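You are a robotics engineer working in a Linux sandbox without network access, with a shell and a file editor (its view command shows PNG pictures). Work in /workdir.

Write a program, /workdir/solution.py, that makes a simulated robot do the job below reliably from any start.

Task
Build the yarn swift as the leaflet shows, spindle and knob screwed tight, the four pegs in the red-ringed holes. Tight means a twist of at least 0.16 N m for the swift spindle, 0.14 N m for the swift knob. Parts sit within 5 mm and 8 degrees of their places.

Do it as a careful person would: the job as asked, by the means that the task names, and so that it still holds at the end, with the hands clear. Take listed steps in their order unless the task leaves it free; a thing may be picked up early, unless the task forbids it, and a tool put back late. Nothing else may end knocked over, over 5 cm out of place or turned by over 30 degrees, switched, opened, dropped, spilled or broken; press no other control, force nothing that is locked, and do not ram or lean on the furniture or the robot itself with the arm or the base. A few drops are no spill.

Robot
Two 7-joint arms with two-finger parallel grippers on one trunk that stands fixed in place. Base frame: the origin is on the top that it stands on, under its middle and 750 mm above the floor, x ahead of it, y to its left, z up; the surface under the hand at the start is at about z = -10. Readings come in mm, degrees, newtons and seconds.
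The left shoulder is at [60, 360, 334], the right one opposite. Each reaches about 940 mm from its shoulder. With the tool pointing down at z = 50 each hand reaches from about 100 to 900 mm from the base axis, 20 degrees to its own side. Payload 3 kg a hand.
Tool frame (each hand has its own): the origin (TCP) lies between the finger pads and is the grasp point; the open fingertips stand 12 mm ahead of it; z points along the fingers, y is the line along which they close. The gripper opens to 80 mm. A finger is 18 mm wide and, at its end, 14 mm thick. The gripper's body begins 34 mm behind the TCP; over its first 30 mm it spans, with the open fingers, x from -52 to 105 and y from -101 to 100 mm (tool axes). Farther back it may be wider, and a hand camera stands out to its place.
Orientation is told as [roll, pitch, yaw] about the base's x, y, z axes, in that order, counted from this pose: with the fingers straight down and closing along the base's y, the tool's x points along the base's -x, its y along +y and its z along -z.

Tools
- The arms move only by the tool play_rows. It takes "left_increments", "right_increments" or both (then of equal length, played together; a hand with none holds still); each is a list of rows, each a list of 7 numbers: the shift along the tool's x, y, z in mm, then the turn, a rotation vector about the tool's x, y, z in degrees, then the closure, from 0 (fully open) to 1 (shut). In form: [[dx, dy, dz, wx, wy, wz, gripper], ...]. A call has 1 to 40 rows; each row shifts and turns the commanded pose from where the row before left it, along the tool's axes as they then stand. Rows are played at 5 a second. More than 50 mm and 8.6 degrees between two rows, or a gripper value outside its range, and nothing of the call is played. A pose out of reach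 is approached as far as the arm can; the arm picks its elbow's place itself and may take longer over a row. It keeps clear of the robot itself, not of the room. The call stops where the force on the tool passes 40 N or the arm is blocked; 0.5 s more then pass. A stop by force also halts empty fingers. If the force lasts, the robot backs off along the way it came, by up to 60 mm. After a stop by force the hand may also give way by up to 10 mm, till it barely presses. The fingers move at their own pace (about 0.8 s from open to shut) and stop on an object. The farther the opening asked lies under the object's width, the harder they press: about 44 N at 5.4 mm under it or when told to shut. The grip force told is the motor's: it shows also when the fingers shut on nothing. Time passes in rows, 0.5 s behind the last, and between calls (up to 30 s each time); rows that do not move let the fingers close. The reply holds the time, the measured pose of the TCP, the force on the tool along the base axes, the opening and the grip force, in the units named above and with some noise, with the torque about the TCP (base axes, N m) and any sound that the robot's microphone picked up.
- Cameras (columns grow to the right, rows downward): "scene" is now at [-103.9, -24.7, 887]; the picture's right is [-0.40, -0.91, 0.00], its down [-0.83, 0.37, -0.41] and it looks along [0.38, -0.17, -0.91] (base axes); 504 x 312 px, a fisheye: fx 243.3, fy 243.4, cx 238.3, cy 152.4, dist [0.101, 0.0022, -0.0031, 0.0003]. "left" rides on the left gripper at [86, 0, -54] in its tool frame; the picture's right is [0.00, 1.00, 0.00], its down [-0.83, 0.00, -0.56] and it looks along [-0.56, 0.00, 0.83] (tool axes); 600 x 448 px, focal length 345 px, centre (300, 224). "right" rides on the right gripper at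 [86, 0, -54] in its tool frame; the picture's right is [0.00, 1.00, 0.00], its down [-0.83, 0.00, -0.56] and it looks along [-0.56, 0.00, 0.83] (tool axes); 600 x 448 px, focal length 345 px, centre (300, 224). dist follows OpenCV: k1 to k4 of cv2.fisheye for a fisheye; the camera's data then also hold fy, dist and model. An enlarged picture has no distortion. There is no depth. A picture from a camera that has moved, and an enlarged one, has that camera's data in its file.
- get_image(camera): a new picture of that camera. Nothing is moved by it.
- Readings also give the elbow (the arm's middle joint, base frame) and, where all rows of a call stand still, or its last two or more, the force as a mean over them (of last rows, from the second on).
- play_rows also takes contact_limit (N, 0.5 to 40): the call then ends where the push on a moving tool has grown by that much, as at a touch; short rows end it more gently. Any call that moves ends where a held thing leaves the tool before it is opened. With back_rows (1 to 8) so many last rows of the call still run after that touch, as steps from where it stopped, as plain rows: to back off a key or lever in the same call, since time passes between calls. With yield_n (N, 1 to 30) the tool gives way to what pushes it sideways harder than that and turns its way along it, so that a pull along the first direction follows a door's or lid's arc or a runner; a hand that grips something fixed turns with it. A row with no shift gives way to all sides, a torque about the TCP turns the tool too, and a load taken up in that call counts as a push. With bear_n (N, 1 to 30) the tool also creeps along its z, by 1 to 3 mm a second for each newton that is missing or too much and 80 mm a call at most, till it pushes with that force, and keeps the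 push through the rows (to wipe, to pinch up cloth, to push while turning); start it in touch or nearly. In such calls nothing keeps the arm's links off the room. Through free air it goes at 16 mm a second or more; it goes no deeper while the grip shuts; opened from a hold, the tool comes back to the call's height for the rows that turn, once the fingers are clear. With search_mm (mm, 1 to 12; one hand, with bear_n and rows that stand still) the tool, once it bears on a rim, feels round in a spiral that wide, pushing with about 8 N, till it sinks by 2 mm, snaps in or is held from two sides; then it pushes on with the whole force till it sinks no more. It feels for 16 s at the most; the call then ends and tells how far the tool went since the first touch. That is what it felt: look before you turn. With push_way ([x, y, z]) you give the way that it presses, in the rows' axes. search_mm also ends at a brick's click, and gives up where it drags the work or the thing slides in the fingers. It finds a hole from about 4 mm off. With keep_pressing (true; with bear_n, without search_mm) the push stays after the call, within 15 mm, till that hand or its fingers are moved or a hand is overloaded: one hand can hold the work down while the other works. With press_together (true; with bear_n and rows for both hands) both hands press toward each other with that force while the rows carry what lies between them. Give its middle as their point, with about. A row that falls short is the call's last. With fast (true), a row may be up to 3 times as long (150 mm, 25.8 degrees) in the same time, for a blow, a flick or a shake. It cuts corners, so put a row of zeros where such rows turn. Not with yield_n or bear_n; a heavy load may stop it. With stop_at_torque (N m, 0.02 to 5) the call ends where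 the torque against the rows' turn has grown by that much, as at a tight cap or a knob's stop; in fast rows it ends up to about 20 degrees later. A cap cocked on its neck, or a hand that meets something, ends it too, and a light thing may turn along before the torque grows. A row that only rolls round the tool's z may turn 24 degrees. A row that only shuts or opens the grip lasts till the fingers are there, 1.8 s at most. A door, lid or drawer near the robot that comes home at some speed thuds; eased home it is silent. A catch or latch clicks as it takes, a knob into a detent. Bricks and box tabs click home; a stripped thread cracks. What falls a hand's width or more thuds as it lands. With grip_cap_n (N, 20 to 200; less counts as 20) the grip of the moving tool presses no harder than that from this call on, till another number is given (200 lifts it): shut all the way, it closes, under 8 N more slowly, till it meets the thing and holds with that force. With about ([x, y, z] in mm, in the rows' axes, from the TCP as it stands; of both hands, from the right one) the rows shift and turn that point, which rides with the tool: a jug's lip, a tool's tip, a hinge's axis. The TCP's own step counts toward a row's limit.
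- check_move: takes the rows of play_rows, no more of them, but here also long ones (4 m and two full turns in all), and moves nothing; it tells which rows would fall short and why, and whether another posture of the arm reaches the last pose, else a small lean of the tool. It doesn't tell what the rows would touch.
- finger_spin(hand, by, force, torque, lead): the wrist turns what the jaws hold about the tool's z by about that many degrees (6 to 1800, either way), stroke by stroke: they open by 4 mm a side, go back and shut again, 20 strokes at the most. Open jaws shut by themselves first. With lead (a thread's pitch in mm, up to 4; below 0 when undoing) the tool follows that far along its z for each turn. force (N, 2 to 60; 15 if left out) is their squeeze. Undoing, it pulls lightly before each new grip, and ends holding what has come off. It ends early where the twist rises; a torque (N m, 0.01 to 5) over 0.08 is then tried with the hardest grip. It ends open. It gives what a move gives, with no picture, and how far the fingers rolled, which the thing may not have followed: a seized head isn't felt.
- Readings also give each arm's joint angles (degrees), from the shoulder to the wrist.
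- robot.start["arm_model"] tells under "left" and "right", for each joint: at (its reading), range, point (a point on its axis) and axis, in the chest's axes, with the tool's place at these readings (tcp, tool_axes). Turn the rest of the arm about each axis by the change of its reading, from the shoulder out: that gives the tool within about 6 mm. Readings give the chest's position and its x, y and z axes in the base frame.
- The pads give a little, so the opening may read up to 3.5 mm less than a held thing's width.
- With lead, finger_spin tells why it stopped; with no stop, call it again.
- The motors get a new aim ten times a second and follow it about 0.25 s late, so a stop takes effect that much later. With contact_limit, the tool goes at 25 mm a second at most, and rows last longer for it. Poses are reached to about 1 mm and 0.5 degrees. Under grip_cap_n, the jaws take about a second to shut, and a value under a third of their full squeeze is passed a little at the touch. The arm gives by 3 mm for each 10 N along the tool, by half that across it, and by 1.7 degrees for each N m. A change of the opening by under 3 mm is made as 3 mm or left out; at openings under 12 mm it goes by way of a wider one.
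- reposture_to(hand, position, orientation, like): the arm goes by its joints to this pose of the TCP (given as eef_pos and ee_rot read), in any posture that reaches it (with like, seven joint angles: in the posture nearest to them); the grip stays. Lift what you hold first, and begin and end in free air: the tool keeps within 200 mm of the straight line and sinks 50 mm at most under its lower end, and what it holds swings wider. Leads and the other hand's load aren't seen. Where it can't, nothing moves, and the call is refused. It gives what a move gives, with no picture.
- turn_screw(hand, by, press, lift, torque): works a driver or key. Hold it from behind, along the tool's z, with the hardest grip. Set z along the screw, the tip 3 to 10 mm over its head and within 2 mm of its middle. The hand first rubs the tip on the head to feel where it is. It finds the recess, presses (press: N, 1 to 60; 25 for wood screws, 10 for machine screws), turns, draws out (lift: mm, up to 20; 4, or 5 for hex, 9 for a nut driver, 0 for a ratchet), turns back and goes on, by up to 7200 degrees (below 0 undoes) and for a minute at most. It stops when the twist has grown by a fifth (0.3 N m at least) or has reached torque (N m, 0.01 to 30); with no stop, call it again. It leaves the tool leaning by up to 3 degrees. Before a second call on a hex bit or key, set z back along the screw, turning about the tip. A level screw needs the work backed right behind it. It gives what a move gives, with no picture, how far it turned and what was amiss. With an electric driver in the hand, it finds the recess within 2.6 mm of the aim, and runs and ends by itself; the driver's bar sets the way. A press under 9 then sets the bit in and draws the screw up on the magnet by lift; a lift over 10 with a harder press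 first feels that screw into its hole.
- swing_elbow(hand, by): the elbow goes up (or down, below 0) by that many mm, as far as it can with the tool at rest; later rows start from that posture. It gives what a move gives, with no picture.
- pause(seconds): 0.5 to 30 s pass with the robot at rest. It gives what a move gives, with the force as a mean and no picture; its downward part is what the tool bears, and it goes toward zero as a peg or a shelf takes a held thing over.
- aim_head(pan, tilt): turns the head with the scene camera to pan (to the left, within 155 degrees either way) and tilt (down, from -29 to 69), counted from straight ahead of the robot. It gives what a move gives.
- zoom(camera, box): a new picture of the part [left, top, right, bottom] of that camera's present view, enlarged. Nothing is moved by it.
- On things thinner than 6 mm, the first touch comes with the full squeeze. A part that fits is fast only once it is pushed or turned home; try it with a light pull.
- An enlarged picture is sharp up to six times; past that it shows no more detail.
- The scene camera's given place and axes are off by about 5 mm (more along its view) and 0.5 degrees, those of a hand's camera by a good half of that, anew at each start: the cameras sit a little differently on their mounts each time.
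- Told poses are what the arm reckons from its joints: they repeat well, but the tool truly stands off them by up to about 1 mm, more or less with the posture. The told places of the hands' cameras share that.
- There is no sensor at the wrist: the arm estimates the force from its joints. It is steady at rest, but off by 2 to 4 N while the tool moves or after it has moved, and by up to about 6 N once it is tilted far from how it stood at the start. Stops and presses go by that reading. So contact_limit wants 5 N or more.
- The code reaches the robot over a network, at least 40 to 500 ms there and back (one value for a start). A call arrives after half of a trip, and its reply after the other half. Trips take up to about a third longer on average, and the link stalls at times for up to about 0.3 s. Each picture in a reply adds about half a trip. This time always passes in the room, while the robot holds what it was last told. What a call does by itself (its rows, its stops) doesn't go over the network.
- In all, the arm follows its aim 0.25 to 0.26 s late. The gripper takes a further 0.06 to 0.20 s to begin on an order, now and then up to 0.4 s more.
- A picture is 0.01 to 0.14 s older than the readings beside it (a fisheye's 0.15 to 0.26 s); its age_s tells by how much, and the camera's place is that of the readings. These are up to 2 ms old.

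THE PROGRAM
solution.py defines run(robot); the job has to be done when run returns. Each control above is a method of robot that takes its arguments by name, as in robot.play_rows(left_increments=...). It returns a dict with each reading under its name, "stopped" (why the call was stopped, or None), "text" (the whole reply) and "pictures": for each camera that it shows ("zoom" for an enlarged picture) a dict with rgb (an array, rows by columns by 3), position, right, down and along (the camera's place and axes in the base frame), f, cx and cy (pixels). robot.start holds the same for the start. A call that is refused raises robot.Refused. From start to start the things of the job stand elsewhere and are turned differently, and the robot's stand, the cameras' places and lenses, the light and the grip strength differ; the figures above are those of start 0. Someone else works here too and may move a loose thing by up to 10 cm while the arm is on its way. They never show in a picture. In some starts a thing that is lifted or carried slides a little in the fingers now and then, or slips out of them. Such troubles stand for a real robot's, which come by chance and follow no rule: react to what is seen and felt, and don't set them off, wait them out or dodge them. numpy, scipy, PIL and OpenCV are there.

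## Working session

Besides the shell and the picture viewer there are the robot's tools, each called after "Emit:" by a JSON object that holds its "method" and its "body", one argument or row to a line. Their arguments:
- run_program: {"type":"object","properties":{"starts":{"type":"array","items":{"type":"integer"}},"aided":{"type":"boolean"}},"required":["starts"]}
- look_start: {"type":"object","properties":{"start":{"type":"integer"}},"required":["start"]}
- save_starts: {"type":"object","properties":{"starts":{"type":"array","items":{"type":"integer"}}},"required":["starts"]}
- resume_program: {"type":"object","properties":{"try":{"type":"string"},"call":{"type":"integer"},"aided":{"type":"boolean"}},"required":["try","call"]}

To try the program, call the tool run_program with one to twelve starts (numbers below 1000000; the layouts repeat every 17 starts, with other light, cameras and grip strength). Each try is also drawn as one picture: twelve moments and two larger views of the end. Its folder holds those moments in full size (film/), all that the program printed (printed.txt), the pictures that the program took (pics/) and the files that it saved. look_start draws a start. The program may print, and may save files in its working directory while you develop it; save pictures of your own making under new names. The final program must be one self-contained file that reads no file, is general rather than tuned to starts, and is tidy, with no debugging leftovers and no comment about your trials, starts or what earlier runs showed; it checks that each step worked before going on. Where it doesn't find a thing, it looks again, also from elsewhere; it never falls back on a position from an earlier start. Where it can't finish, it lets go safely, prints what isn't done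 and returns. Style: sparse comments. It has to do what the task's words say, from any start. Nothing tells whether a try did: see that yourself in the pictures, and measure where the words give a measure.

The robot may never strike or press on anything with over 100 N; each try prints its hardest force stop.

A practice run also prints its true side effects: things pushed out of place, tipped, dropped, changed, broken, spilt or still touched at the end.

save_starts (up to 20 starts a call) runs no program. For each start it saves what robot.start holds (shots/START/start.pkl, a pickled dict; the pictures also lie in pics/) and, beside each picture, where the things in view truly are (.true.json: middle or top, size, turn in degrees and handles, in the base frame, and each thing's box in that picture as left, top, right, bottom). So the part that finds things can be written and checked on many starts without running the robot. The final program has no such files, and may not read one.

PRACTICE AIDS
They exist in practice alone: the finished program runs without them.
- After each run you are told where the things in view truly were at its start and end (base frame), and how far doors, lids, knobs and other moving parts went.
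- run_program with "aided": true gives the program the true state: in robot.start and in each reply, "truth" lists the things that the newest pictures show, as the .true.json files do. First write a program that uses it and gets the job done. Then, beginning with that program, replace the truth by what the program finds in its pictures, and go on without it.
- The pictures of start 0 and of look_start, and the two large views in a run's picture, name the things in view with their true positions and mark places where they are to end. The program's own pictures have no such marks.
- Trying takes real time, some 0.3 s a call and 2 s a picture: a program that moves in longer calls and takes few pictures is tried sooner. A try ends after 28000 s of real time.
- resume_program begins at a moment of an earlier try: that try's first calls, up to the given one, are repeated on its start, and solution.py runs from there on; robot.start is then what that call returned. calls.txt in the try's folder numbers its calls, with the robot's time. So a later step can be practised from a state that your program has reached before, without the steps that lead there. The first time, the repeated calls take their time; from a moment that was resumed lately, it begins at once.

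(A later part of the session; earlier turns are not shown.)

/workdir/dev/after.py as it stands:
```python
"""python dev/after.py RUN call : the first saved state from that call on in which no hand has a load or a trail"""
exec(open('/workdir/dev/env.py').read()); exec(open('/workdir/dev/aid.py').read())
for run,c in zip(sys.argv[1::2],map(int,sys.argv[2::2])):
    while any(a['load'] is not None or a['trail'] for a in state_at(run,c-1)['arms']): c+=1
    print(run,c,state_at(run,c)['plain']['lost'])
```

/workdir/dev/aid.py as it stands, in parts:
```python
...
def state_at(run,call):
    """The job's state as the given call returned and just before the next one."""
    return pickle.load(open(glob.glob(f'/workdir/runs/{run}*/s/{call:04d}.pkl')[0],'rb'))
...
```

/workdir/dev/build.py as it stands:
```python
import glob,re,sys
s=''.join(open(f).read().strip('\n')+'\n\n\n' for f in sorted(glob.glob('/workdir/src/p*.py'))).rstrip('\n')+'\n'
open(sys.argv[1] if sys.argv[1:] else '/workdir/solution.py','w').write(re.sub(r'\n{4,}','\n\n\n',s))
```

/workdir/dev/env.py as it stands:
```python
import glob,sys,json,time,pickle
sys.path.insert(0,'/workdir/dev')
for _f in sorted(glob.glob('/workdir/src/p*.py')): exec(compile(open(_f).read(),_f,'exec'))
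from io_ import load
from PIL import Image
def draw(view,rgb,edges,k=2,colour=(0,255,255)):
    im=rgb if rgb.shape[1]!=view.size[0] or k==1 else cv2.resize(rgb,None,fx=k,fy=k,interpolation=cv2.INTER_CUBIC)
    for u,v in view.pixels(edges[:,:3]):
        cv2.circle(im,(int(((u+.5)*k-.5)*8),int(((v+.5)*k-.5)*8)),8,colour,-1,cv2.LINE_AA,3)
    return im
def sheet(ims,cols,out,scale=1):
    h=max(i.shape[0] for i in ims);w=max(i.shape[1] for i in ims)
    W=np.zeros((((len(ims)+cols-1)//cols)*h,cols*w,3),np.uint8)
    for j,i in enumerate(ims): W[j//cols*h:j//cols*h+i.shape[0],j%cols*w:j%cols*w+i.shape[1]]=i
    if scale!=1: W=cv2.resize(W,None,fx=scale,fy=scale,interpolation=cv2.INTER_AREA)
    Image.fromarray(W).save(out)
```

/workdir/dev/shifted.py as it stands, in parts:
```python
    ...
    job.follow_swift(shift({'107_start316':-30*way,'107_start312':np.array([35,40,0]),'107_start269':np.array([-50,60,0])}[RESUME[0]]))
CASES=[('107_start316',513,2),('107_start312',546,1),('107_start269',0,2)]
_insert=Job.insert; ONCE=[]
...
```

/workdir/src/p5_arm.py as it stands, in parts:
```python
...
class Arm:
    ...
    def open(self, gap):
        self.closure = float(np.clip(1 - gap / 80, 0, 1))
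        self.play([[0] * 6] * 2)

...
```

```bash
cd /workdir; cat src/p6_cell.py; cat dev/resume.py; python dev/after.py 107_start269 272 107_start316 512 107_start312 545
```

```text
# ---------------------------------------------------------------- the robot and what it knows

AREA = np.array([(-200., -900.), (850., 900.)])
# The table stands in a corner of the room.
WALLS = [brick((TOP[0] - 20, -2000, -500), (900, 2000, 2000)), brick((-900, -1500, -500), (900, -TOP[1] - 250, 2000))]
LIKELY, SURE, CLEAR = .36, .47, .65


class Cell:
    def __init__(self, robot):
        self.robot, self.readings = robot, robot.start
        self.things, self.built, self.stands, self.mirages = [], [], [], []
        self.lost, self.top, self.walls = {}, None, []
        self.table, self.scale, self.floor = -5., 1., 300.
        self.head_error, self.setbacks = np.eye(4), 0
        self.arms = [Arm(self, name) for name in SIDES]

    @property
    def boldness(self):
        """By how much plans may cut into the room that the robot's own control is thought to want."""
        return np.clip(3 * (self.setbacks - 1), 0, 15)

    def call(self, name, **arguments):
        reply = getattr(self.robot, name)(**arguments)
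        if 'left_eef_pos' in reply:
            self.readings = reply
            for arm in self.arms:
                if arm.load:
                    arm.load.pose = arm.tool @ arm.hold
        return reply

    def zoom(self, camera, corners):
        return self.call('zoom', camera=camera, box=np.round(corners).astype(int).ravel().tolist())['pictures']['zoom']

    def seen_solids(self, skip=()):
        return FIXTURES + [solid for thing in self.things if thing not in skip for solid in thing.solids()]

    def solids(self, skip=()):
        return self.seen_solids([*skip] + [arm.load for arm in self.arms]) + self.stands + self.walls

    def on_table(self, points, margin=0.):
        return (abs(carry(inv(self.top), points)) < TOP - margin)[..., :2].all(-1)

    def park(self):
        for arm in sorted(self.arms, key=lambda arm: -arm.side * arm.tool[1, 3]):
            arm.park()

    def overview(self):
        """The table from the head, put together from enlarged pictures."""
        self.park()
        self.call('aim_head', pan=0, tilt=68)
        whole = self.call('get_image', camera='scene')['pictures']['scene']
        size, middle = np.array(whole['rgb'].shape[1::-1]), np.array([whole['cx'], whole['cy']])
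        boxes = [(-.9, -.7, .9, .45)] + [(u - .28, v - .19, u + .28, v + .19) for u in (-.5, .5, 0) for v in (.2, -.15)]
        picture = dict(whole, f=850., cx=850., cy=650., rgb=np.zeros((1050, 1700, 3), np.uint8))
        for box in boxes:
            part = self.zoom('scene', np.clip(middle + whole['f'] * np.reshape(box, (2, 2)), 0, size))
            k = picture['f'] / part['f']
            warp = np.array([[k, 0, picture['cx'] - .5 - k * (part['cx'] - .5)],
                             [0, k, picture['cy'] - .5 - k * (part['cy'] - .5)]])
            cv2.warpAffine(part['rgb'], warp, (1700, 1050), picture['rgb'], cv2.INTER_LINEAR, cv2.BORDER_TRANSPARENT)
        return View(picture, self.head_error, [solid for arm in self.arms for solid in ball_solids(arm.body())])

    def vantage(self, point, distance):
        """The arm and the posture that suit best for a look at a point."""
        best, solids = (np.inf, None, None), self.solids()
        around = [solid for solid in solids if solid_distance(point, [solid]) > 0]
        for slant, turn, arm in itertools.product((25, 12, 40), range(0, 360, 45), self.arms):
            extra = .3 * abs(slant - 25) + 3 * arm.parked
            camera = shift(point) @ spin(Z, turn) @ DOWN @ spin(Y, -slant) @ shift(0, 0, -distance) @ spin(Z, 90)
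            if extra < best[0] and solid_distance(np.linspace(point, camera[:3, 3], 40)[4:], around).min() > 12:
                cost, q = arm.reach([camera @ inv(arm.mount)], 80, solids, best[0] - extra)
                best = cheapest([best, (cost + extra, arm, q)])
        return best[1:]

    def peer(self, point, distance):
        """Aims a hand's camera at a point; returns that arm, or None where neither can."""
        for _ in range(3):
            arm, q = self.vantage(point, distance)
            with suppress(Setback):
                if arm:
                    arm.visit(q)
                return arm
        return None

    def outlooks(self, spots=()):
        """Pictures of the table: from a hand at the given spots, from the head, then piece by piece from the hands."""
        def glances(points):
            for point in points:
                arm = self.peer(np.append(point[:2], self.table + 50), 420)
                if arm:
                    yield arm.look()

        yield from glances(spots)
        view = self.overview()
        if self.top is None:
            self.top = find_top(view)
            self.walls = place_solids(self.top, WALLS)
        yield view
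        yield from glances(carry(self.top, [(x, y, 0) for y in (0, -430, 430) for x in (150, -200)]))

    def refine(self, view, thing, solids, reach, starts=(np.eye(4),)):
        """A copy of a loose thing, moved to where it fits the picture best."""
        unsteady = thing.kind in ('peg', 'leaflet') or thing.kind == 'knob' and lean(thing.pose) > 45
        rise, tip = (4, 6) if thing.form in ('peg', 'washer') else (.4, 1 if unsteady else .1)
        growth = 0 if self.built else .05
        pivot = shift(*thing.middle[:2], self.table if growth else thing.spot[2])
        spread = [reach * 2, reach * 2, rise, tip, tip, 4, growth]
        return thing.moved(*fit(view, [thing], spread, reach, pivot, solids, starts))

    def candidates(self, view, kind, rest, solids, area=AREA, count=10):
        """The likeliest places of a kind of thing that rests in a given way, the best first."""
        form, T, step, slack = rest
        coarse, spots = (np.mgrid[area[0, 0]:area[1, 0]:pitch, area[0, 1]:area[1, 1]:pitch, :1].reshape(3, -1).T
                         + self.table * Z for pitch in (20, 1.3 * slack))
        coarse = coarse[self.on_table(coarse, 35) & view.frames(coarse, -20)] + 12 * Z
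        seen = cKDTree(coarse[~view.hides(coarse + unit(view.eye - coarse) * 15, view.blockers + solids), :2])
        thing = Thing(kind, form, scaled(T, self.scale), self.scale)

        def free(points):
            return (seen.query(points[..., :2], distance_upper_bound=25)[0] < 25) & self.on_table(points, 45)

        spots = spots[free(spots)]
        if not thing.is_bar:
            moves = search(view, thing, np.arange(0, 360, step), spots, slack, count)
        elif lean(T) < 45:
            rings = [T[:3, 3] for T in search(view, Thing('ring', 'ring', np.eye(4), self.scale), [0], spots, 2., 40)]
            rings.sort(key=lambda ring: -redness(view, ring + 22 * self.scale * Z, self.scale))
            moves = [T for ring in rings[:count // 2]
                     for T in search(view, thing, np.arange(0, 360, step), ring[None], slack, 1)]
        else:
            streaks = find_streaks(view, self.table + 18, self.scale,
                                   lambda grid: free(grid) & (solid_distance(grid, solids) > 8))
            moves = [move for T in streaks for turn in range(0, 360, step)
                     for move in search(view, thing, heading(T[:3, 0]) + turn + np.arange(-8, 9),
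                                        spots[norm(spots - T[:3, 3], axis=1) < 70], slack, 4)]
        sizes = (.95, 1, 1.05) if not self.built else (1,)
        found = [self.refine(view, thing.moved(move * [size, size, size, 1]), solids, 2 * slack)
                 for move in moves for size in sizes]
        for guess in found:
            edges = guess.edges(view.eye, 6)[:, :3]
            shown = view.frames(edges) & ~view.hides(edges, view.blockers + solids)
            others = solids if form in STANDS else solids + self.stands
            apart = (solid_distance(guess.middle, others) > 7
                     and (solid_distance(edges, others) < -3).sum() < .15 * len(edges))
            guess.score *= apart and self.on_table(guess.middle, 35) and shown.mean() ** .4
        return sorted((guess for guess in found if guess.score > LIKELY), key=lambda guess: -guess.score)

    def track(self, arm, thing):
        """Brings a loose thing's pose up to date with the hand's camera; returns the picture if it was seen."""
        solids, guesses = self.seen_solids([thing]), [thing]
        for guess in guesses:
            view = arm.look(guess.spine, 45)
            found = self.refine(view, guess, solids, 7)
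            if found.score <= SURE:  # a stronger line close by may have drawn the outline aside
                found = self.refine(view, guess, solids, 7, [shift(5 * way) for way in (X, Y, -X, -Y)])
                found.score -= .1
            if (found.score > SURE
                    and view.hides(found.spine + 25 * unit(view.eye - found.spine), view.blockers).mean() < .6):
                thing.form, thing.pose, thing.score = found.form, found.pose, found.score
                return view
            if guess is thing:
                area = thing.middle[:2] + [[-270], [270]]
                guesses += self.guesses(arm.look(thing.middle, 190), thing.kind, RESTS[thing.kind], solids, area, 6)[:2]
        return None

    def guesses(self, view, kind, rests, solids, area=AREA, count=10):
        found = [(guess.score + .1 * (rest is RESTS[kind][0])
                  - norm(guess.middle - self.lost.get(kind, guess.middle)) / 2500, guess)
                 for rest in rests for guess in self.candidates(view, kind, rest, solids, area, count)]
        return [guess for _, guess in sorted(found, key=lambda entry: -entry[0])]

    def discover(self, view, kind, rests):
        """A thing of this kind that the picture suggests and a close look bears out, and the arm that looked."""
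        tried = 0
        for guess in self.guesses(view, kind, rests, self.seen_solids(), count=30 if kind in self.lost else 10):
            if tried < 2 and not any(old.form == guess.form and norm(old.middle - guess.middle) < 30
                                     for old in self.mirages):
                tried += 1
                self.mirages.append(guess)
                arm = self.peer(guess.middle, 300)
                close = arm and self.track(arm, guess)
                if close:
                    guess.paleness = paleness(close, guess)
                    return self.mirages.pop(), arm
        return None, None

    def survey(self, kinds):
        """Looks for those of the listed things whose places are not known."""
        views, fresh = [], self.outlooks([*self.lost.values()])

        def pictures():
            yield from list(views)
            for view in fresh:
                views.append(view)
                yield view

        for count, kind in enumerate(kinds, 1):
            if len(self.every(kind)) != kinds[:count].count(kind) - 1:
                continue
            rounds = [RESTS[kind]] if kind in self.lost else [RESTS[kind][:1], RESTS[kind]]
            for view, rests in ((view, rests) for rests in rounds for view in pictures()):
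                thing, arm = self.discover(view, kind, rests)
                if thing:
                    self.things.append(thing)
                    self.stands = [stand for stand in self.stands if norm(stand[0][:2, 3] - thing.spot[:2]) > 8]
                    self.lost.pop(kind, None)
                    if kind in kinds[count:]:
                        views.insert(0, arm.look())
                    break

    def review(self, things):
        """Looks again at loose parts, which may have been moved since they were seen."""
        for thing in [thing for thing in things if thing not in self.built and thing.kind != 'leaflet']:
            arm = self.peer(thing.middle, 300)
            if arm and not self.track(arm, thing):
                self.forget(thing)

    def neighbours(self, thing):
        return [other for other in self.things
                if other is not thing and solid_distance(thing.spine, other.solids()).min() < 110]

    def leave_stand(self, thing):
        self.stands += place_solids(thing.pose, STANDS.get(thing.form, []), thing.scale)
        thing.form = thing.kind

    def forget(self, thing):
        self.leave_stand(thing)
        self.things.remove(thing)
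        self.lost[thing.kind] = thing.middle
        self.mirages = []

    def every(self, kind):
        return [thing for thing in self.things if thing.kind == kind]

    def find_foot(self, view, foot, within, solids):
        area = foot.spot[:2] + [[-within], [within]]
        return next(iter(self.candidates(view, 'foot', RESTS['foot'][0], solids, area, 4)), None)

    def orient(self):
        """Finds the leaflet and the foot; the foot tells the kit's size, the table's height and the cameras' errors."""
        self.things, self.head_error, sighted = [], np.eye(4), {}
        for view in self.outlooks():
            for kind in [kind for kind in ('leaflet', 'foot') if kind not in sighted]:
                for guess in self.candidates(view, kind, RESTS[kind][0], self.seen_solids())[:1]:
                    if guess.score > SURE:
                        self.things.append(guess)
                        sighted[kind] = view.eye
            if len(sighted) == 2:
                break
        if 'foot' not in sighted:
            raise Setback('the foot was not found')
        foot, eye = self.every('foot')[0], sighted['foot']
        measures = [measure for measure in (self.calibrate(arm, foot) for arm in self.arms) if measure]
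        if not measures:
            raise Setback('the foot is out of reach')
        self.table, self.scale = np.mean([(measure.spot[2], measure.scale) for measure in measures], axis=0)
        seen = eye + (foot.spot - eye) * self.scale / foot.scale
        for leaflet in self.every('leaflet'):
            if (sighted['leaflet'] == eye).all():
                leaflet.pose = shift(*(measures[-1].spot - foot.spot)[:2], 0) @ leaflet.pose
        foot.pose, foot.scale = shift(*measures[-1].spot[:2], self.table), self.scale
        if eye[2] > 750:
            self.head_error = shift(foot.spot - seen)
        self.built, self.floor = [foot], self.table + 140

    def calibrate(self, arm, foot):
        """Measures the foot and how the hand's camera really sits, from two heights and four rolls of the wrist."""
        top = foot.at(0, 0, 70)
        options = []
        for slant, turn, roll in itertools.product((0, 12, 24, -15, -30), (0, -40, 40), (0, 180)):
            aim = (shift(top) @ spin(Z, heading(top - arm.linkage.shoulder) + turn)
                   @ spin(Y, slant) @ spin(Z, roll) @ DOWN)
            cost, q = arm.reach([aim @ shift(0, 0, -230), aim @ shift(0, 0, -80)], 24, self.solids(), rolling=True)
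            options.append((cost + .2 * abs(slant - 12 * (self.setbacks % 3)), q))
        cost, q = min(options, key=lambda option: option[0])
        if cost == np.inf:
            return None
        arm.mount_error = np.eye(4)
        arm.open(24)
        arm.visit(np.append(q[:6], 90))
        foot, sights = self.find_foot(arm.look(foot.middle, 150), foot, 40, []), []
        if not foot or foot.score < SURE:
            raise Setback('the foot is not where it was seen')
        for far, reading in ((1, 90), (1, -90), (0, -180), (0, 0)):
            arm.wind(reading)
            if len(sights) == 2:
                arm.go(arm.tool @ shift(0, 0, 150), 15)
            arm.play([[0] * 6])
            sights.append((arm.tool, arm.look(foot.middle, 105), far))
        sights.append((arm.tool, arm.look(carry(arm.tool, pad_edges(arm.gap)[:, :3]), 12), None))
        foot, arm.mount_error = adjust_mount(foot, sights, arm.mount[:3, 3], arm.gap)
        if foot.score < SURE:
            raise Setback(f'the {arm.name} camera could not be set true')
        return foot
exec(open('/workdir/dev/trial.py').read())
_run2=run
def run(robot):
    name,call,more=min(CASES,key=lambda c:abs(state_at(*c[:2])['readings']['time']-robot.start['time']))
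    RESUME[:]=[name,call]; STOP['built']=len(state_at(name,call)['built'])+more-1
    _run2(robot)
107_start269 274 {}
107_start316 514 {}
107_start312 547 {}
```

```bash
cd /workdir; cat dev/after.py; cat dev/trial.py; cat dev/judge.py; ls runs | tail -8; sed -n 268,280p runs/107_start269/calls.txt | cut -c1-150
```

```text
"""python dev/after.py RUN call : the first saved state from that call on in which no hand has a load or a trail"""
exec(open('/workdir/dev/env.py').read()); exec(open('/workdir/dev/aid.py').read())
for run,c in zip(sys.argv[1::2],map(int,sys.argv[2::2])):
    while any(a['load'] is not None or a['trail'] for a in state_at(run,c-1)['arms']): c+=1
    print(run,c,state_at(run,c)['plain']['lost'])
"""Practice wrapper: logs what the job does, saves small copies of the fitted pictures."""
exec(open('/workdir/dev/env.py').read()); exec(open('/workdir/dev/aid.py').read())
import os,traceback,builtins
np.set_printoptions(precision=1,suppress=True,linewidth=200)
LOG=[]; J=[None]; STOP=dict(setbacks=99,built=99)
class Halt(Exception): pass
def log(*a):
    with open('log.txt','a') as f: print('%4d'%J[0].spy.calls,*a,file=f)
def wrap(cls,name,before=None,after=None):
    f=getattr(cls,name)
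    def g(self,*a,**k):
        m=before(self,*a,**k) if before else None
        r=f(self,*a,**k)
        if after: after(self,m,r,*a,**k)
        return r
    setattr(cls,name,g)
def d6(T): return np.r_[T[:3,3],rotvec(T)]
_init=Setback.__init__
def _sb(self,*a): Exception.__init__(self,*a); log('SETBACK',*a); keep(J[0]); STOP['setbacks']-=1
Setback.__init__=_sb
wrap(Job,'orient',None,lambda s,m,r:log('orient',round(s.table,1),round(s.scale,3),s.built[0].spot,[np.r_[(a.mount_error@a.mount-a.mount)[:3,3],rotvec(a.mount_error)*10] for a in s.arms]))
wrap(Job,'calibrate',None,lambda s,m,r,a,f:log(' cal',a.name,r and '%s %.3f %.2f'%(r.spot,r.scale,r.score)))
wrap(Job,'track',lambda s,a,t:(t.middle,t.score),lambda s,m,r,a,t:log(' track',a.name[0],t.form,bool(r),'%.2f>%.2f'%(m[1],t.score),t.middle,t.middle-m[0]))
wrap(Job,'inspect',lambda s,a,*v:a.hold,lambda s,m,r,a,*v:log(' inspect'+'2'*len(v),a.load.kind,'%.2f'%a.load.score,d6(a.hold@inv(m))))
wrap(Job,'watch',lambda s,a,k:(s.seat(k),s.cross),lambda s,m,r,a,k:log(' watch',k,'%.2f'%FIT[0],(s.seat(k)-m[0])[:2,3],'%.1f'%(s.cross-m[1]),'dz %.1f'%(r[1]-m[0])[2,3]))
wrap(Job,'measure',None,lambda s,m,r,v,seat,t,*h:log(' measure',t.kind,'%.2f %.1f'%(t.score,r),'true',true_proud(s,t,seat)))
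wrap(Arm,'lower',None,lambda s,m,r,*a:log(' short %.1f'%r))
def true_proud(s,t,seat):
    key={'washer':'brass','peg':'skein'}.get(t.kind,t.kind.split()[0]); T=[u for u in getattr(s.spy,'truth',[]) if key in u['name']]
    if not T: return None
    u=min(T,key=lambda u:norm(u['centre']-seat[:3,3]))
    return '%.1f'%(u['centre'][2]-seat[2,3]-s.scale*(22 if t.is_bar else t.shape.h[-1])/2),u['tilt']
wrap(Job,'take',lambda s,t,o:log('take',t.kind,o.arm.name,'cost %.0f'%o.cost,'tilt %.0f'%lean(o.pose@o.grip.pose@DOWN),'grip %d skew %d'%([np.allclose(o.grip.pose,g.pose) for g in grips(t)].index(True),o.grip.skew),o.path[0],o.posture.round()))
wrap(Job,'insert',lambda s,t,o,*a:log('insert',t.kind,o.arm.name,'cost %.0f'%o.cost,o.path[0],o.posture.round()))
wrap(Job,'close_on',None,lambda s,m,r,a,t,g:log(' gap %.1f of %.1f'%(a.gap,g.width),a.reading('gripper_force'),a.reading('wrist_force')))
wrap(Job,'hand_over',lambda s,a:log('hand_over',a.name))
wrap(Job,'set_down',lambda s,a,*x:log('set_down',a.name))
wrap(Job,'choose_cross',None,lambda s,m,r:log('cross',s.cross,r))
wrap(Job,'twist',lambda s,a,t:s.spy.calls,lambda s,m,r,a,t:log(' twist %.2f'%r,(s.spy.calls-m)//6))
def _added(s,m,r,k):
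    log('ADDED',k,'t=%.0f'%s.readings['time'])
    if len(s.built)>STOP['built']: raise Halt
wrap(Job,'add',None,_added)
def _rec(s):
    if STOP['setbacks']<0: raise Halt
wrap(Job,'recover',_rec)
FIT=[0]; GAP={}; _fit=fit
def fit(view,things,spread,reach,pivot,solids=(),starts=(np.eye(4),)):
    move,score=_fit(view,things,spread,reach,pivot,solids,starts); FIT[0]=score
    if view.size[0]<1000 and score>=getattr(view,'best',0):
        view.best=score; im=rgb_of(view).copy()
        for t in things: im=draw(view,im,view.expected_edges(t,list(solids),move),1,(0,200,255))
        Image.fromarray(im).save('v/%04d.jpg'%J[0].spy.calls,quality=80)
    return move,score
def keep(job): pickle.dump(snapshot(job),open('s/%04d.pkl'%job.spy.calls,'wb'))
RESUME=[]
_jinit=Job.__init__
def _ji(self,robot):
    if RESUME or 'left' not in robot.start.get('pictures',{}):
        pics={n:robot.get_image(camera=n)['pictures'][n] for n in SIDES}
        robot.start=dict(robot.pause(seconds=.5),pictures=pics)
    _jinit(self,robot); J[0]=self; os.makedirs('v',exist_ok=True); os.makedirs('s',exist_ok=True); self.spy=spy=spy_on(self)
    if RESUME: restore(self,state_at(*RESUME)); spy.calls=RESUME[1]+3
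    def call(name,**k):
        keep(self)
        try: r=spy(name,**k)
        except robot.Refused as e: log('  refused',name,str(e)[:150]); raise
        if r.get('stopped'): log('  stopped',name,r['stopped'][11:].replace(' hand','').replace('the ','')[:36])
        for a in self.arms:
            if a.load and a.closure==1 and abs(a.gap-GAP.get(a.name,0))>1.2: log('  GAP',a.name,a.load.kind,GAP.get(a.name),a.gap,name,a.tool[:3,3])
            GAP[a.name]=a.gap
        for line in r['text'].split('\n'):
            if 'sound' in line or 'heard' in line: log('  ',line[:150])
        return r
    self.call=call
Job.__init__=_ji
_run=run
def run(robot):
    try: _run(robot)
    except Halt: pass
    except Exception: log(traceback.format_exc()); raise
    try: verdict(robot)
    except Exception as e: builtins.print('no verdict',repr(e)[:50])
    L=open('log.txt').read().split('\n')
def verdict(robot):
    T=robot.get_image(camera='scene').get('truth'); j=J[0]
    if not T or len(j.built)<10: return
    foot=[t for t in T if 'foot' in t['name']][0]; z0=foot['foot_top_z'][0]; out=[]
    for key,h in (('spindle',118.5),('brass',143.3),('dark',156.3),('pale',156.3),('knob',187.3),('skein',209.3)):
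        for t in T:
            if key in t['name']: out.append('%s %.0f/%.0f/%d'%(key[:2],norm(np.subtract(t['centre'],foot['centre'])[:2])-(key=='skein')*140*j.scale,t['centre'][2]-z0-h*j.scale,t['tilt']))
    log('VERDICT',*out)
wrap(Job,'turn_cross',lambda s,t:s.cross,lambda s,m,r,t:log('turn_cross',r,'%.0f>%.0f'%(m,s.cross)))
_clings=Job.clings
def _cl(arm,peg):
    r=_clings(arm,peg); log(' clings',r,'%.2f'%FIT[0],d6(inv(arm.tool)@MOVE[0]@arm.tool)); return r
Job.clings=staticmethod(_cl)
MOVE=[0]; _fit2=fit
def fit(*a,**k):
    r=_fit2(*a,**k); MOVE[0]=r[0]; return r
wrap(Job,'rock',lambda s,a,p,an:log('rock',an))
wrap(Job,'ease_out',lambda s,a,b:len(a.trail),lambda s,m,r,a,b:len(a.trail)>m and log('ease_out',a.trail[-1]-a.tool[:3,3]))
def _refined(s,m,r,v,t,solids,reach,*st):
    if reach==7:
        log('  close',t.form,'%.2f>%.2f'%(t.score,r.score),r.middle,'moved %.1f lean %.0f'%(norm(r.middle-t.middle),lean(r.pose)))
wrap(Job,'refine',None,_refined)
wrap(Job,'shove',lambda s,t,seat:log('shove',t.kind,t.middle),lambda s,m,r,t,seat:log('shoved',t.middle))
wrap(Job,'descend',lambda s,t,o:o.grip.opening or log(' push',o.arm.name,o.aside,'cost %.0f'%o.cost,d6(o.pose@o.grip.pose@DOWN)))
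"""stdin lines: start  bar_z_at_start  foot(x y z)  dark(x y z turn)  pale(x y z turn)  4 x peg(x y z)  spindle(x y z)  knob(x y z)"""
import sys,numpy as np
for l in sys.stdin:
    v=np.array(l.split(),float)
    if not len(v): continue
    st,b0,foot,dark,pale,pegs,sp,kn=v[0],v[1],v[2:5],v[5:9],v[9:13],v[13:25].reshape(4,3),v[25:28],v[28:31]
    s=np.linalg.norm(pegs[:,:2]-pegs[:,:2].mean(0),axis=1).mean()/140; z0=np.mean([b0-11*s,foot[2]-35*s])
    at=lambda h,r=0,a=0: np.array([foot[0]+r*s*np.cos(np.radians(a)),foot[1]+r*s*np.sin(np.radians(a)),z0+h*s])
    e=dict(spindle=sp-at(118.5),dark=dark[:3]-at(156.3),pale=pale[:3]-at(156.3),knob=kn-at(187.3))
    for k in range(4): e[f'peg{k}']=min((p-at(209.3,140,dark[3]+90*k) for p in pegs),key=np.linalg.norm)
    print(int(st),f's={s:.3f} cross {abs((dark[3]-pale[3])%180-90):.0f} deg off;',' '.join(f'{k} {np.linalg.norm(d):.1f}' for k,d in e.items()))
103_start316
104_start316
105_start316
106_start316
107_start269
107_start283
107_start312
107_start316
268 388.0 s play_rows
269 389.0 s play_rows
270 396.0 s play_rows
271 397.4 s play_rows
272 397.6 s zoom
273 400.0 s play_rows
274 401.2 s play_rows
275 432.4 s play_rows
276 435.4 s reposture_to
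277 436.3 s play_rows
278 436.4 s zoom
279 443.1 s play_rows
280 443.2 s zoom
```

```bash
cd /workdir; python dev/build.py dev/solution_108.py; sed -i "s/('107_start269',0,2)/('107_start269',274,2)/; s/('107_start316',513,2)/('107_start316',514,2)/; s/('107_start312',546,1)/('107_start312',547,1)/" dev/shifted.py; cat dev/shifted.py; cat dev/env.py; python - <<'E'
exec(open('/workdir/dev/env.py').read()); exec(open('/workdir/dev/aid.py').read())
for r,c in (('107_start269',273),('107_start269',274),('107_start316',513),('107_start316',514),('107_start312',546),('107_start312',547)):
    S=state_at(r,c); print(r,c,len(S['built']),S['readings']['time'],[(a['load'],len(a['trail'])) for a in S['arms']])
E
```

```text
"""Practice only: the job is given a wrong idea of where the swift stands."""
exec(open('/workdir/dev/resume.py').read())
_restore=restore
def restore(job,S):
    _restore(job,S); way=spin(Z,job.cross+job.holes[0])[:3,0]
    job.follow_swift(shift({'107_start316':-30*way,'107_start312':np.array([35,40,0]),'107_start269':np.array([-50,60,0])}[RESUME[0]]))
CASES=[('107_start316',514,2),('107_start312',547,1),('107_start269',274,2)]
_insert=Job.insert; ONCE=[]
def _ins(self,thing,option):
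    if RESUME[0]=='107_start316' and len(self.built)==9 and len(ONCE)<3: ONCE.append(1); self.set_down(option.arm,self.seat('peg')); raise Setback('practice')
    _insert(self,thing,option)
Job.insert=_ins
import glob,sys,json,time,pickle
sys.path.insert(0,'/workdir/dev')
for _f in sorted(glob.glob('/workdir/src/p*.py')): exec(compile(open(_f).read(),_f,'exec'))
from io_ import load
from PIL import Image
def draw(view,rgb,edges,k=2,colour=(0,255,255)):
    im=rgb if rgb.shape[1]!=view.size[0] or k==1 else cv2.resize(rgb,None,fx=k,fy=k,interpolation=cv2.INTER_CUBIC)
    for u,v in view.pixels(edges[:,:3]):
        cv2.circle(im,(int(((u+.5)*k-.5)*8),int(((v+.5)*k-.5)*8)),8,colour,-1,cv2.LINE_AA,3)
    return im
def sheet(ims,cols,out,scale=1):
    h=max(i.shape[0] for i in ims);w=max(i.shape[1] for i in ims)
    W=np.zeros((((len(ims)+cols-1)//cols)*h,cols*w,3),np.uint8)
    for j,i in enumerate(ims): W[j//cols*h:j//cols*h+i.shape[0],j%cols*w:j%cols*w+i.shape[1]]=i
    if scale!=1: W=cv2.resize(W,None,fx=scale,fy=scale,interpolation=cv2.INTER_AREA)
    Image.fromarray(W).save(out)
107_start269 273 3 400.0 [(None, 0), (None, 0)]
107_start269 274 3 401.2 [(None, 0), (None, 0)]
107_start316 513 8 857.3 [(None, 0), (None, 0)]
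107_start316 514 8 859.0 [(None, 0), (None, 0)]
107_start312 546 8 1090.8 [(None, 0), (None, 0)]
107_start312 547 8 1092.8 [(None, 0), (None, 0)]
```

```bash
cd /workdir; echo "exec(open('/workdir/dev/shifted.py').read())" > solution.py
```

```text
(no output)
```

Emit:
{"method": "resume_program", "body": {
  "try": "107_start316",
  "call": 514,
  "aided": true
}}

```text
start 316: the program ran to its end; ended at 8451 s after 3447 calls; force stops 0; side effects: none; picture: runs/108_start316/film.png
truly, at the start (base frame, mm): limestone swift foot middle [225.0, 212.0, 27.0], turned -93.0 degrees; brass washer middle [485.0, -2.0, 18.0], turned -95.0 degrees; dark swift arm middle [416.0, 453.0, 3.0], turned -8.0 degrees; pale swift arm middle [446.0, 313.0, 3.0], turned -6.0 degrees; skein peg middle [169.0, -24.0, 55.0], turned -95.0 degrees; skein peg middle [165.0, -74.0, 55.0], turned -95.0 degrees; skein peg middle [161.0, -125.0, 55.0], turned -95.0 degrees; skein peg middle [156.0, -175.0, 55.0], turned -95.0 degrees; swift spindle middle [441.0, 158.0, 10.0], turned 68.0 degrees; swift knob middle [337.0, -8.0, 10.0], turned -145.0 degrees; washer block middle [485.0, -2.0, 8.0], turned -95.0 degrees; leaflet middle [635.0, -274.0, 116.0], turned -108.0 degrees
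truly, at the end (base frame, mm): limestone swift foot middle [225.0, 212.0, 27.0], turned -93.0 degrees; brass washer middle [225.0, 212.0, 136.0], turned 86.0 degrees; dark swift arm middle [225.0, 212.0, 150.0], turned -89.0 degrees; pale swift arm middle [225.0, 212.0, 150.0], turned -179.0 degrees; skein peg middle [86.0, 211.0, 204.0], turned 25.0 degrees; skein peg middle [224.0, 351.0, 204.0], turned -123.0 degrees; skein peg middle [89.0, -274.0, 1.0], turned -132.0 degrees; skein peg middle [229.0, 71.0, 204.0], turned 178.0 degrees; swift spindle middle [225.0, 212.0, 112.0], turned -31.0 degrees; swift knob middle [225.0, 212.0, 181.0], turned -51.0 degrees
Trying again: the hole under the peg has no red ring.
Trying again: practice.
Trying again: practice.
Trying again: practice.
Trying again: the peg is not seen where it was.
Trying again: the peg is not seen where it was.
Trying again: the peg cannot be reached.
Trying again: the peg cannot be reached.
Trying again: the peg cannot be reached.
Trying again: the peg cannot be reached.
Trying again: the peg cannot be reached.
Trying again: the peg cannot be taken.
Trying again: the peg was not found.
Trying again: the peg cannot be reached.
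Trying again: the peg cannot be reached.
Trying again: the peg is not seen where it was.
Trying again: the peg is not seen where it was.
Trying again: the peg was not found.
Trying again: the peg was not found.
Trying again: the peg is not seen where it was.
Trying again: the peg is not seen where it was.
Trying again: the peg is not seen where it was.
Trying again: the peg was not found.
Trying again: the peg is not seen where it was.
Trying again: the peg is not seen where it was.
Trying again: the peg was not found.
Trying again: the peg is not seen where it was.
Trying again: the peg is not seen where it was.
Trying again: the peg was not found.
Trying again: the peg was not found.
Trying again: the peg is not seen where it was.
Trying again: the peg is not seen where it was.
Trying again: the peg was not found.
Trying again: the peg was not found.
Trying again: the peg was not found.
Trying again: the peg was not found.
Trying again: the peg was not found.
Trying again: the peg was not found.
Trying again: the peg is not seen where it was.
Trying again: the peg is not seen where it was.
Trying again: the peg cannot be reached.
Stopped: the peg cannot be reached. Not fitted: peg.
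```

```bash
cd /workdir; cp dev/solution_108.py solution.py; grep -n "" runs/108_start316/log.txt | sed -n 1,175p | cut -c1-170
```

```text
1: 519 take peg left cost 9 tilt 0 grip 0 skew 0 [  0.   0. 170.] [ 82.   4.  -2. 125.   0.  51. -40.]
2: 527   close peg in block 0.74>0.71 [ 156.5 -175.2   63.4] moved 0.1 lean 0
3: 527  track l peg in block True 0.74>0.71 [ 156.5 -175.2   63.4] [-0.  -0.1  0. ]
4: 529   close peg in block 0.71>0.70 [ 156.5 -175.    63.6] moved 0.3 lean 0
5: 529  track l peg in block True 0.71>0.70 [ 156.5 -175.    63.6] [-0.1  0.2  0.2]
6: 536  gap 13.0 of 13.2 24.9 [ 0.3 -0.1  3.4]
7: 539  inspect peg 0.82 [ 0.1 -0.  -0.4 -0.1  0.4  0. ]
8: 539 insert peg left cost 6 [  0.   0. 100.] [  59.  -44.   -1.  158.   -1.   67. -151.]
9: 543  inspect2 peg 0.69 [ 0.6 -0.1  0.2  0.1  0.1 -0. ]
10: 544  watch peg 0.38 [ 0.6 -0. ] 0.1 dz -1.4
11: 546  inspect2 peg 0.69 [-0.9  0.1  0.1 -0.   0.3  0. ]
12: 547  watch peg 0.39 [-0.2  0. ] -0.0 dz -1.1
13: 550 SETBACK the hole under the peg has no red ring
14: 552  inspect peg 0.70 [ 0.6 -0.  -0.2  0.  -0.4  0. ]
15: 552 insert peg left cost 1 [  0.   0. 100.] [  60.  -39.   -0.  154.    0.   65. -149.]
16: 555  inspect2 peg 0.70 [-0.7  0.2  0.1  0.   0.5  0. ]
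17: 556  watch peg 0.81 [0.3 0. ] -0.0 dz 0.1
18: 558  inspect2 peg 0.71 [-0.4  0.1  0.3 -0.   0.4 -0. ]
19: 559  watch peg 0.80 [-0.3  0.2] -0.0 dz -0.4
20: 563  short 0.8
21: 564   stopped play_rows row 16 (left): force on tool changed
22: 567  clings False 0.87 [-1.1 -2.2 -2.1 -1.  -0.6  0. ]
23: 568  watch peg 0.79 [-1.2  1.1] -0.5 dz -0.8
24: 568  measure peg 0.73 0.5 true ('1.4', 1)
25: 568 ADDED peg t=943
26: 570 take peg left cost 3 tilt 0 grip 0 skew 0 [  0.   0. 170.] [ 77.  -3.   1. 135.  -0.  49. -12.]
27: 574   close peg in block 0.69>0.61 [ 161.  -125.    63.3] moved 0.6 lean 0
28: 574  track l peg in block True 0.69>0.61 [ 161.  -125.    63.3] [-0.5 -0.2 -0.1]
29: 576   close peg in block 0.61>0.63 [ 160.9 -124.9   63.3] moved 0.2 lean 0
30: 576  track l peg in block True 0.61>0.63 [ 160.9 -124.9   63.3] [-0.2  0.1  0. ]
31: 583  gap 13.1 of 13.2 25.0 [-0.6 -0.6  2.1]
32: 586  inspect peg 0.81 [ 1.6 -0.2 -1.7 -0.  -0.2 -0. ]
33: 586 set_down left
34: 595   stopped play_rows row 28 (left): force on tool changed
35: 596   stopped play_rows row 3 (left): force on tool changed 
36: 596  short 5.7
37: 599 SETBACK practice
38: 599 take peg left cost 3 tilt 0 grip 0 skew 0 [  0.   0. 170.] [ 77.  -3.   1. 135.  -0.  49.  78.]
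39: 603   close peg in block 0.81>0.73 [ 160.5 -124.7   63.2] moved 0.5 lean 0
40: 603  track l peg in block True 0.81>0.73 [ 160.5 -124.7   63.2] [-0.4  0.2 -0. ]
41: 605   close peg in block 0.73>0.76 [ 160.5 -124.5   63.6] moved 0.4 lean 0
42: 605  track l peg in block True 0.73>0.76 [ 160.5 -124.5   63.6] [0.  0.2 0.3]
43: 612  gap 13.1 of 13.2 25.3 [0.7 0.7 3.9]
44: 615  inspect peg 0.82 [ 0.8 -0.4 -1.6  0.1 -0.2  0. ]
45: 615 set_down left
46: 622   stopped play_rows row 28 (left): force on tool changed
47: 623   stopped play_rows row 3 (left): force on tool changed 
48: 623  short 5.0
49: 626 SETBACK practice
50: 626 take peg left cost 3 tilt 0 grip 0 skew 0 [  0.   0. 170.] [  77.   -3.    1.  135.   -0.   49. -162.]
51: 630   close peg in block 0.82>0.72 [ 160.1 -125.6   63.5] moved 1.2 lean 0
52: 630  track l peg in block True 0.82>0.72 [ 160.1 -125.6   63.5] [-0.3 -1.1 -0.1]
53: 632   close peg in block 0.72>0.72 [ 160.2 -125.2   63.5] moved 0.4 lean 0
54: 632  track l peg in block True 0.72>0.72 [ 160.2 -125.2   63.5] [0.  0.4 0. ]
55: 639  gap 13.1 of 13.2 25.2 [ 1.  -1.2  3.7]
56: 642  inspect peg 0.77 [-0.3  0.1  4.3  0.1  1.2 -0. ]
57: 642 set_down left
58: 651   stopped play_rows row 28 (left): force on tool changed
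59: 652   stopped play_rows row 3 (left): force on tool changed 
60: 652  short 5.6
61: 655 SETBACK practice
62: 655 take peg left cost 3 tilt 0 grip 0 skew 0 [  0.   0. 170.] [  77.   -3.    2.  135.    0.   49. -102.]
63: 659   close peg in block 0.77>0.10 [ 163.5 -123.3   63.5] moved 3.9 lean 1
64: 659   close peg in block 0.77>0.11 [ 163.5 -132.2   63.5] moved 7.7 lean 0
65: 660  track l peg in block False 0.77>0.77 [ 160.2 -125.2   63.5] [0. 0. 0.]
66: 660 SETBACK the peg is not seen where it was
67: 666   close peg in block 0.36>0.28 [ 119.5 -129.3   63.2] moved 4.6 lean 1
68: 666   close peg in block 0.36>0.28 [ 119.5 -129.2   63.3] moved 4.6 lean 1
69: 668   close peg in block 0.39>0.28 [ 119.5 -129.    63.3] moved 0.3 lean 1
70: 668   close peg in block 0.39>0.28 [ 119.5 -129.    63.3] moved 0.3 lean 1
71: 669   close peg 0.36>0.31 [ 120.  -118.8   73.5] moved 2.3 lean 2
72: 669   close peg 0.36>0.31 [ 120.  -117.7   72.8] moved 2.0 lean 1
73: 669  track l peg in block False 0.36>0.36 [ 124.1 -128.9   63.3] [0. 0. 0.]
74: 672   close peg in block 0.37>0.08 [  99.9 -170.2   63.3] moved 6.1 lean 1
75: 672   close peg in block 0.37>0.08 [  97.  -170.2   63.3] moved 7.3 lean 0
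76: 673  track l peg in block False 0.37>0.37 [ 101.2 -164.3   63.3] [0. 0. 0.]
77: 690   close peg in block 0.46>0.08 [305.   90.3  63.4] moved 4.9 lean 1
78: 690   close peg in block 0.46>0.08 [302.9  88.   63.4] moved 5.9 lean 1
79: 691  track l peg in block False 0.46>0.46 [308.7  87.1  63.3] [0. 0. 0.]
80: 694   close peg in block 0.37>0.14 [  98.7 -273.7   63.3] moved 2.7 lean 2
81: 694   close peg in block 0.37>0.14 [  98.6 -273.7   63.3] moved 2.7 lean 2
82: 696   close peg 0.39>0.31 [ 103.7 -282.2    8.8] moved 5.3 lean 99
83: 696   close peg 0.39>0.31 [ 103.7 -282.2    8.7] moved 5.3 lean 99
84: 697   close peg 0.36>0.29 [ -59.9 -210.9   17.7] moved 4.8 lean 106
85: 697   close peg 0.36>0.30 [ -60.7 -207.3   16.5] moved 3.5 lean 105
86: 697  track l peg in block False 0.37>0.37 [  98.  -276.4   63.3] [0. 0. 0.]
87: 705   close peg 0.49>0.03 [365.4 206.3   1.8] moved 4.3 lean 92
88: 705   close peg 0.49>0.06 [365.  196.9   2.3] moved 12.3 lean 94
89: 706  track l peg False 0.49>0.49 [369.  208.6   1.7] [0. 0. 0.]
90: 710   close peg 0.42>0.12 [465.  -90.3  11.9] moved 2.2 lean 109
91: 710   close peg 0.42>0.12 [465.3 -91.9  12.3] moved 3.7 lean 107
92: 712   close peg 0.39>0.24 [ 291.  -134.5   12.2] moved 2.1 lean 103
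93: 712   close peg 0.39>0.36 [ 289.6 -133.2   11.5] moved 0.6 lean 104
94: 713   close peg 0.39>0.26 [ 280.3 -133.2    0.8] moved 1.0 lean 94
95: 713   close peg 0.39>0.37 [ 280.6 -132.7    0.3] moved 1.0 lean 95
96: 713  track l peg False 0.42>0.42 [463.4 -88.7  12. ] [0. 0. 0.]
97: 722   close peg in block 0.51>0.29 [165.8 -76.9  63.3] moved 7.5 lean 2
98: 722   close peg in block 0.51>0.30 [165.9 -72.7  63.3] moved 3.7 lean 2
99: 724   close peg in block 0.38>0.30 [ 165.  -111.1   63.3] moved 0.1 lean 2
100: 724   close peg in block 0.38>0.31 [ 164.8 -120.5   63.3] moved 9.5 lean 2
101: 725   close peg 0.37>0.29 [165.  -98.7  71.3] moved 0.9 lean 2
102: 725   close peg 0.37>0.29 [165.  -98.6  71.5] moved 1.1 lean 2
103: 725  track l peg in block False 0.51>0.51 [168.1 -69.7  63.3] [0. 0. 0.]
104: 728   close peg in block 0.38>0.15 [ 112.5 -108.1   63.3] moved 11.9 lean 1
105: 728   close peg in block 0.38>0.29 [118.5 -93.3  63.3] moved 7.6 lean 1
106: 730   close peg 0.41>0.27 [  86.5 -262.3   11.5] moved 1.4 lean 100
107: 730   close peg 0.41>0.29 [  93.7 -269.5    9.4] moved 11.8 lean 106
108: 731   close peg 0.37>0.28 [ 118.1 -107.4   70.7] moved 0.2 lean 1
109: 731   close peg 0.37>0.29 [ 118.1 -106.1   69.3] moved 1.9 lean 3
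110: 731  track l peg in block False 0.38>0.38 [111.5 -96.2  63.3] [0. 0. 0.]
111: 744   close peg in block 0.40>0.08 [ 499.4 -608.1   63.3] moved 8.4 lean 2
112: 744   close peg in block 0.40>0.09 [ 502.2 -608.2   63.3] moved 10.3 lean 1
113: 745  track r peg in block False 0.40>0.40 [ 494.9 -601.    63.3] [0. 0. 0.]
114: 748   close peg 0.39>0.05 [ 488.1 -594.4   71.4] moved 4.0 lean 4
115: 748   close peg 0.39>0.05 [ 492.1 -596.2   72.4] moved 3.5 lean 6
116: 750   close peg 0.41>0.33 [ 405.9 -591.     3.9] moved 1.6 lean 87
117: 750   close peg 0.41>0.33 [ 406.  -591.     3.8] moved 1.5 lean 87
118: 750  track r peg False 0.39>0.39 [ 491.8 -592.9   71.3] [0. 0. 0.]
119: 761   close peg 0.47>0.33 [ 114.3 -136.3    1.9] moved 4.8 lean 96
120: 761   close peg 0.47>0.33 [ 114.1 -136.2    1.2] moved 4.5 lean 96
121: 763   close peg 0.42>0.34 [ 115.3 -136.5    4.5] moved 1.2 lean 95
122: 763   close peg 0.42>0.37 [ 114.8 -136.5    3.1] moved 0.3 lean 94
123: 763  track l peg False 0.47>0.47 [ 111.1 -132.8    1.3] [0. 0. 0.]
124: 770   close peg 0.47>0.09 [ -51.5 -202.     0.5] moved 2.4 lean 92
125: 770   close peg 0.47>0.09 [ -53.9 -201.3    2.7] moved 5.1 lean 92
126: 772   close peg 0.39>0.50 [  94.1 -143.    15.5] moved 20.4 lean 89
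127: 772  track l peg True 0.47>0.50 [  94.1 -143.    15.5] [143.9  60.7  14.6]
128: 772 take peg left cost 181 tilt 1 grip 7 skew 0 [  0.   0. 170.] [  58.    4.   28.  139.   -2.   37. -186.]
129: 781   close peg 0.50>0.26 [  96.8 -141.9   18.3] moved 4.1 lean 94
130: 781   close peg 0.50>0.29 [  97.4 -136.4   18.6] moved 8.0 lean 94
131: 783   close peg in block 0.39>0.28 [129.8  41.5  63.2] moved 2.8 lean 3
132: 783   close peg in block 0.39>0.31 [130.1  40.6  63.4] moved 3.2 lean 2
133: 783  track l peg False 0.50>0.50 [  94.1 -143.    15.5] [0. 0. 0.]
134: 783 SETBACK the peg is not seen where it was
135: 789   close peg 0.46>0.22 [  84.  -261.2   11.9] moved 1.8 lean 107
136: 789   close peg 0.46>0.30 [  89.3 -268.4   11.5] moved 10.3 lean 109
137: 791   close peg 0.44>0.30 [ 111.3 -132.8    1.1] moved 0.3 lean 97
138: 791   close peg 0.44>0.32 [ 112.1 -133.9    2.2] moved 1.7 lean 98
139: 792   close peg 0.40>0.31 [ -71.2 -203.6    1.5] moved 1.4 lean 87
140: 792   close peg 0.40>0.31 [ -70.4 -203.5    2.1] moved 2.3 lean 87
141: 792  track l peg False 0.46>0.46 [  83.1 -260.2   10.7] [0. 0. 0.]
142: 795   close peg in block 0.38>0.12 [ 242.2 -331.4   63.3] moved 2.6 lean 3
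143: 795   close peg in block 0.38>0.12 [ 242.9 -332.1   63.3] moved 2.9 lean 3
144: 797   close peg 0.38>0.32 [ 155.2 -319.    13.2] moved 0.3 lean 104
145: 797   close peg 0.38>0.32 [ 155.2 -319.    13.3] moved 0.3 lean 104
146: 797  track l peg in block False 0.38>0.38 [ 240.2 -333.    63.3] [0. 0. 0.]
147: 815   close peg in block 0.46>0.07 [305.   89.7  63.3] moved 5.1 lean 1
148: 815   close peg in block 0.46>0.07 [302.7  88.2  63.3] moved 6.9 lean 0
149: 817   close peg 0.39>0.25 [ 61.9 -24.6   4.1] moved 1.1 lean 89
150: 817   close peg 0.39>0.24 [ 61.9 -24.6   4. ] moved 1.0 lean 89
151: 818   close peg 0.36>0.19 [115.  -23.8   2.9] moved 1.3 lean 89
152: 818   close peg 0.36>0.25 [113.8 -23.6   1.7] moved 0.5 lean 87
153: 818  track l peg in block False 0.46>0.46 [309.6  87.4  63.3] [0. 0. 0.]
154: 821   close peg in block 0.37>0.18 [  97.6 -274.5   63.2] moved 2.0 lean 3
155: 821   close peg in block 0.37>0.19 [  97.6 -274.5   63.2] moved 2.0 lean 3
156: 823   close peg 0.39>0.33 [ 103.3 -282.4    8.4] moved 5.7 lean 98
157: 823   close peg 0.39>0.34 [ 103.1 -282.6    8.2] moved 6.0 lean 98
158: 824   close peg 0.40>0.33 [ 155.  -316.2   12.1] moved 0.5 lean 110
159: 824   close peg 0.40>0.34 [ 155.1 -320.2   12.3] moved 3.9 lean 112
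160: 824  track l peg in block False 0.37>0.37 [  98.  -276.4   63.3] [0. 0. 0.]
161: 831   close peg 0.43>0.11 [464.9 -91.6  11. ] moved 3.9 lean 106
162: 831   close peg 0.43>0.16 [458.7 -88.1  10.4] moved 4.9 lean 103
163: 833   close peg 0.38>0.28 [319.9  49.2   1.8] moved 1.8 lean 97
164: 833   close peg 0.38>0.31 [320.2  49.8   0.5] moved 2.1 lean 99
165: 833  track l peg False 0.43>0.43 [463.6 -88.   11.2] [0. 0. 0.]
166: 837   close peg 0.39>0.03 [372.4 207.9   0.7] moved 2.8 lean 90
167: 837   close peg 0.39>0.03 [376.1 208.2   0.3] moved 6.4 lean 90
168: 839   close peg 0.44>0.36 [186.  391.9  13.9] moved 5.3 lean 101
169: 839   close peg 0.44>0.37 [184.9 391.2  13. ] moved 5.0 lean 100
170: 840   close peg 0.44>0.28 [167.9 396.2  -0.6] moved 0.7 lean 86
171: 840   close peg 0.44>0.27 [167.  396.8  -1.2] moved 1.3 lean 86
172: 840  track l peg False 0.39>0.39 [369.8 208.7   0.6] [0. 0. 0.]
173: 848   close peg in block 0.53>0.28 [165.6 -76.6  63.3] moved 6.6 lean 2
174: 848   close peg in block 0.53>0.30 [165.7 -72.6  63.3] moved 3.3 lean 2
175: 850   close peg in block 0.38>0.29 [ 164.9 -111.5   63.3] moved 0.2 lean 2
```

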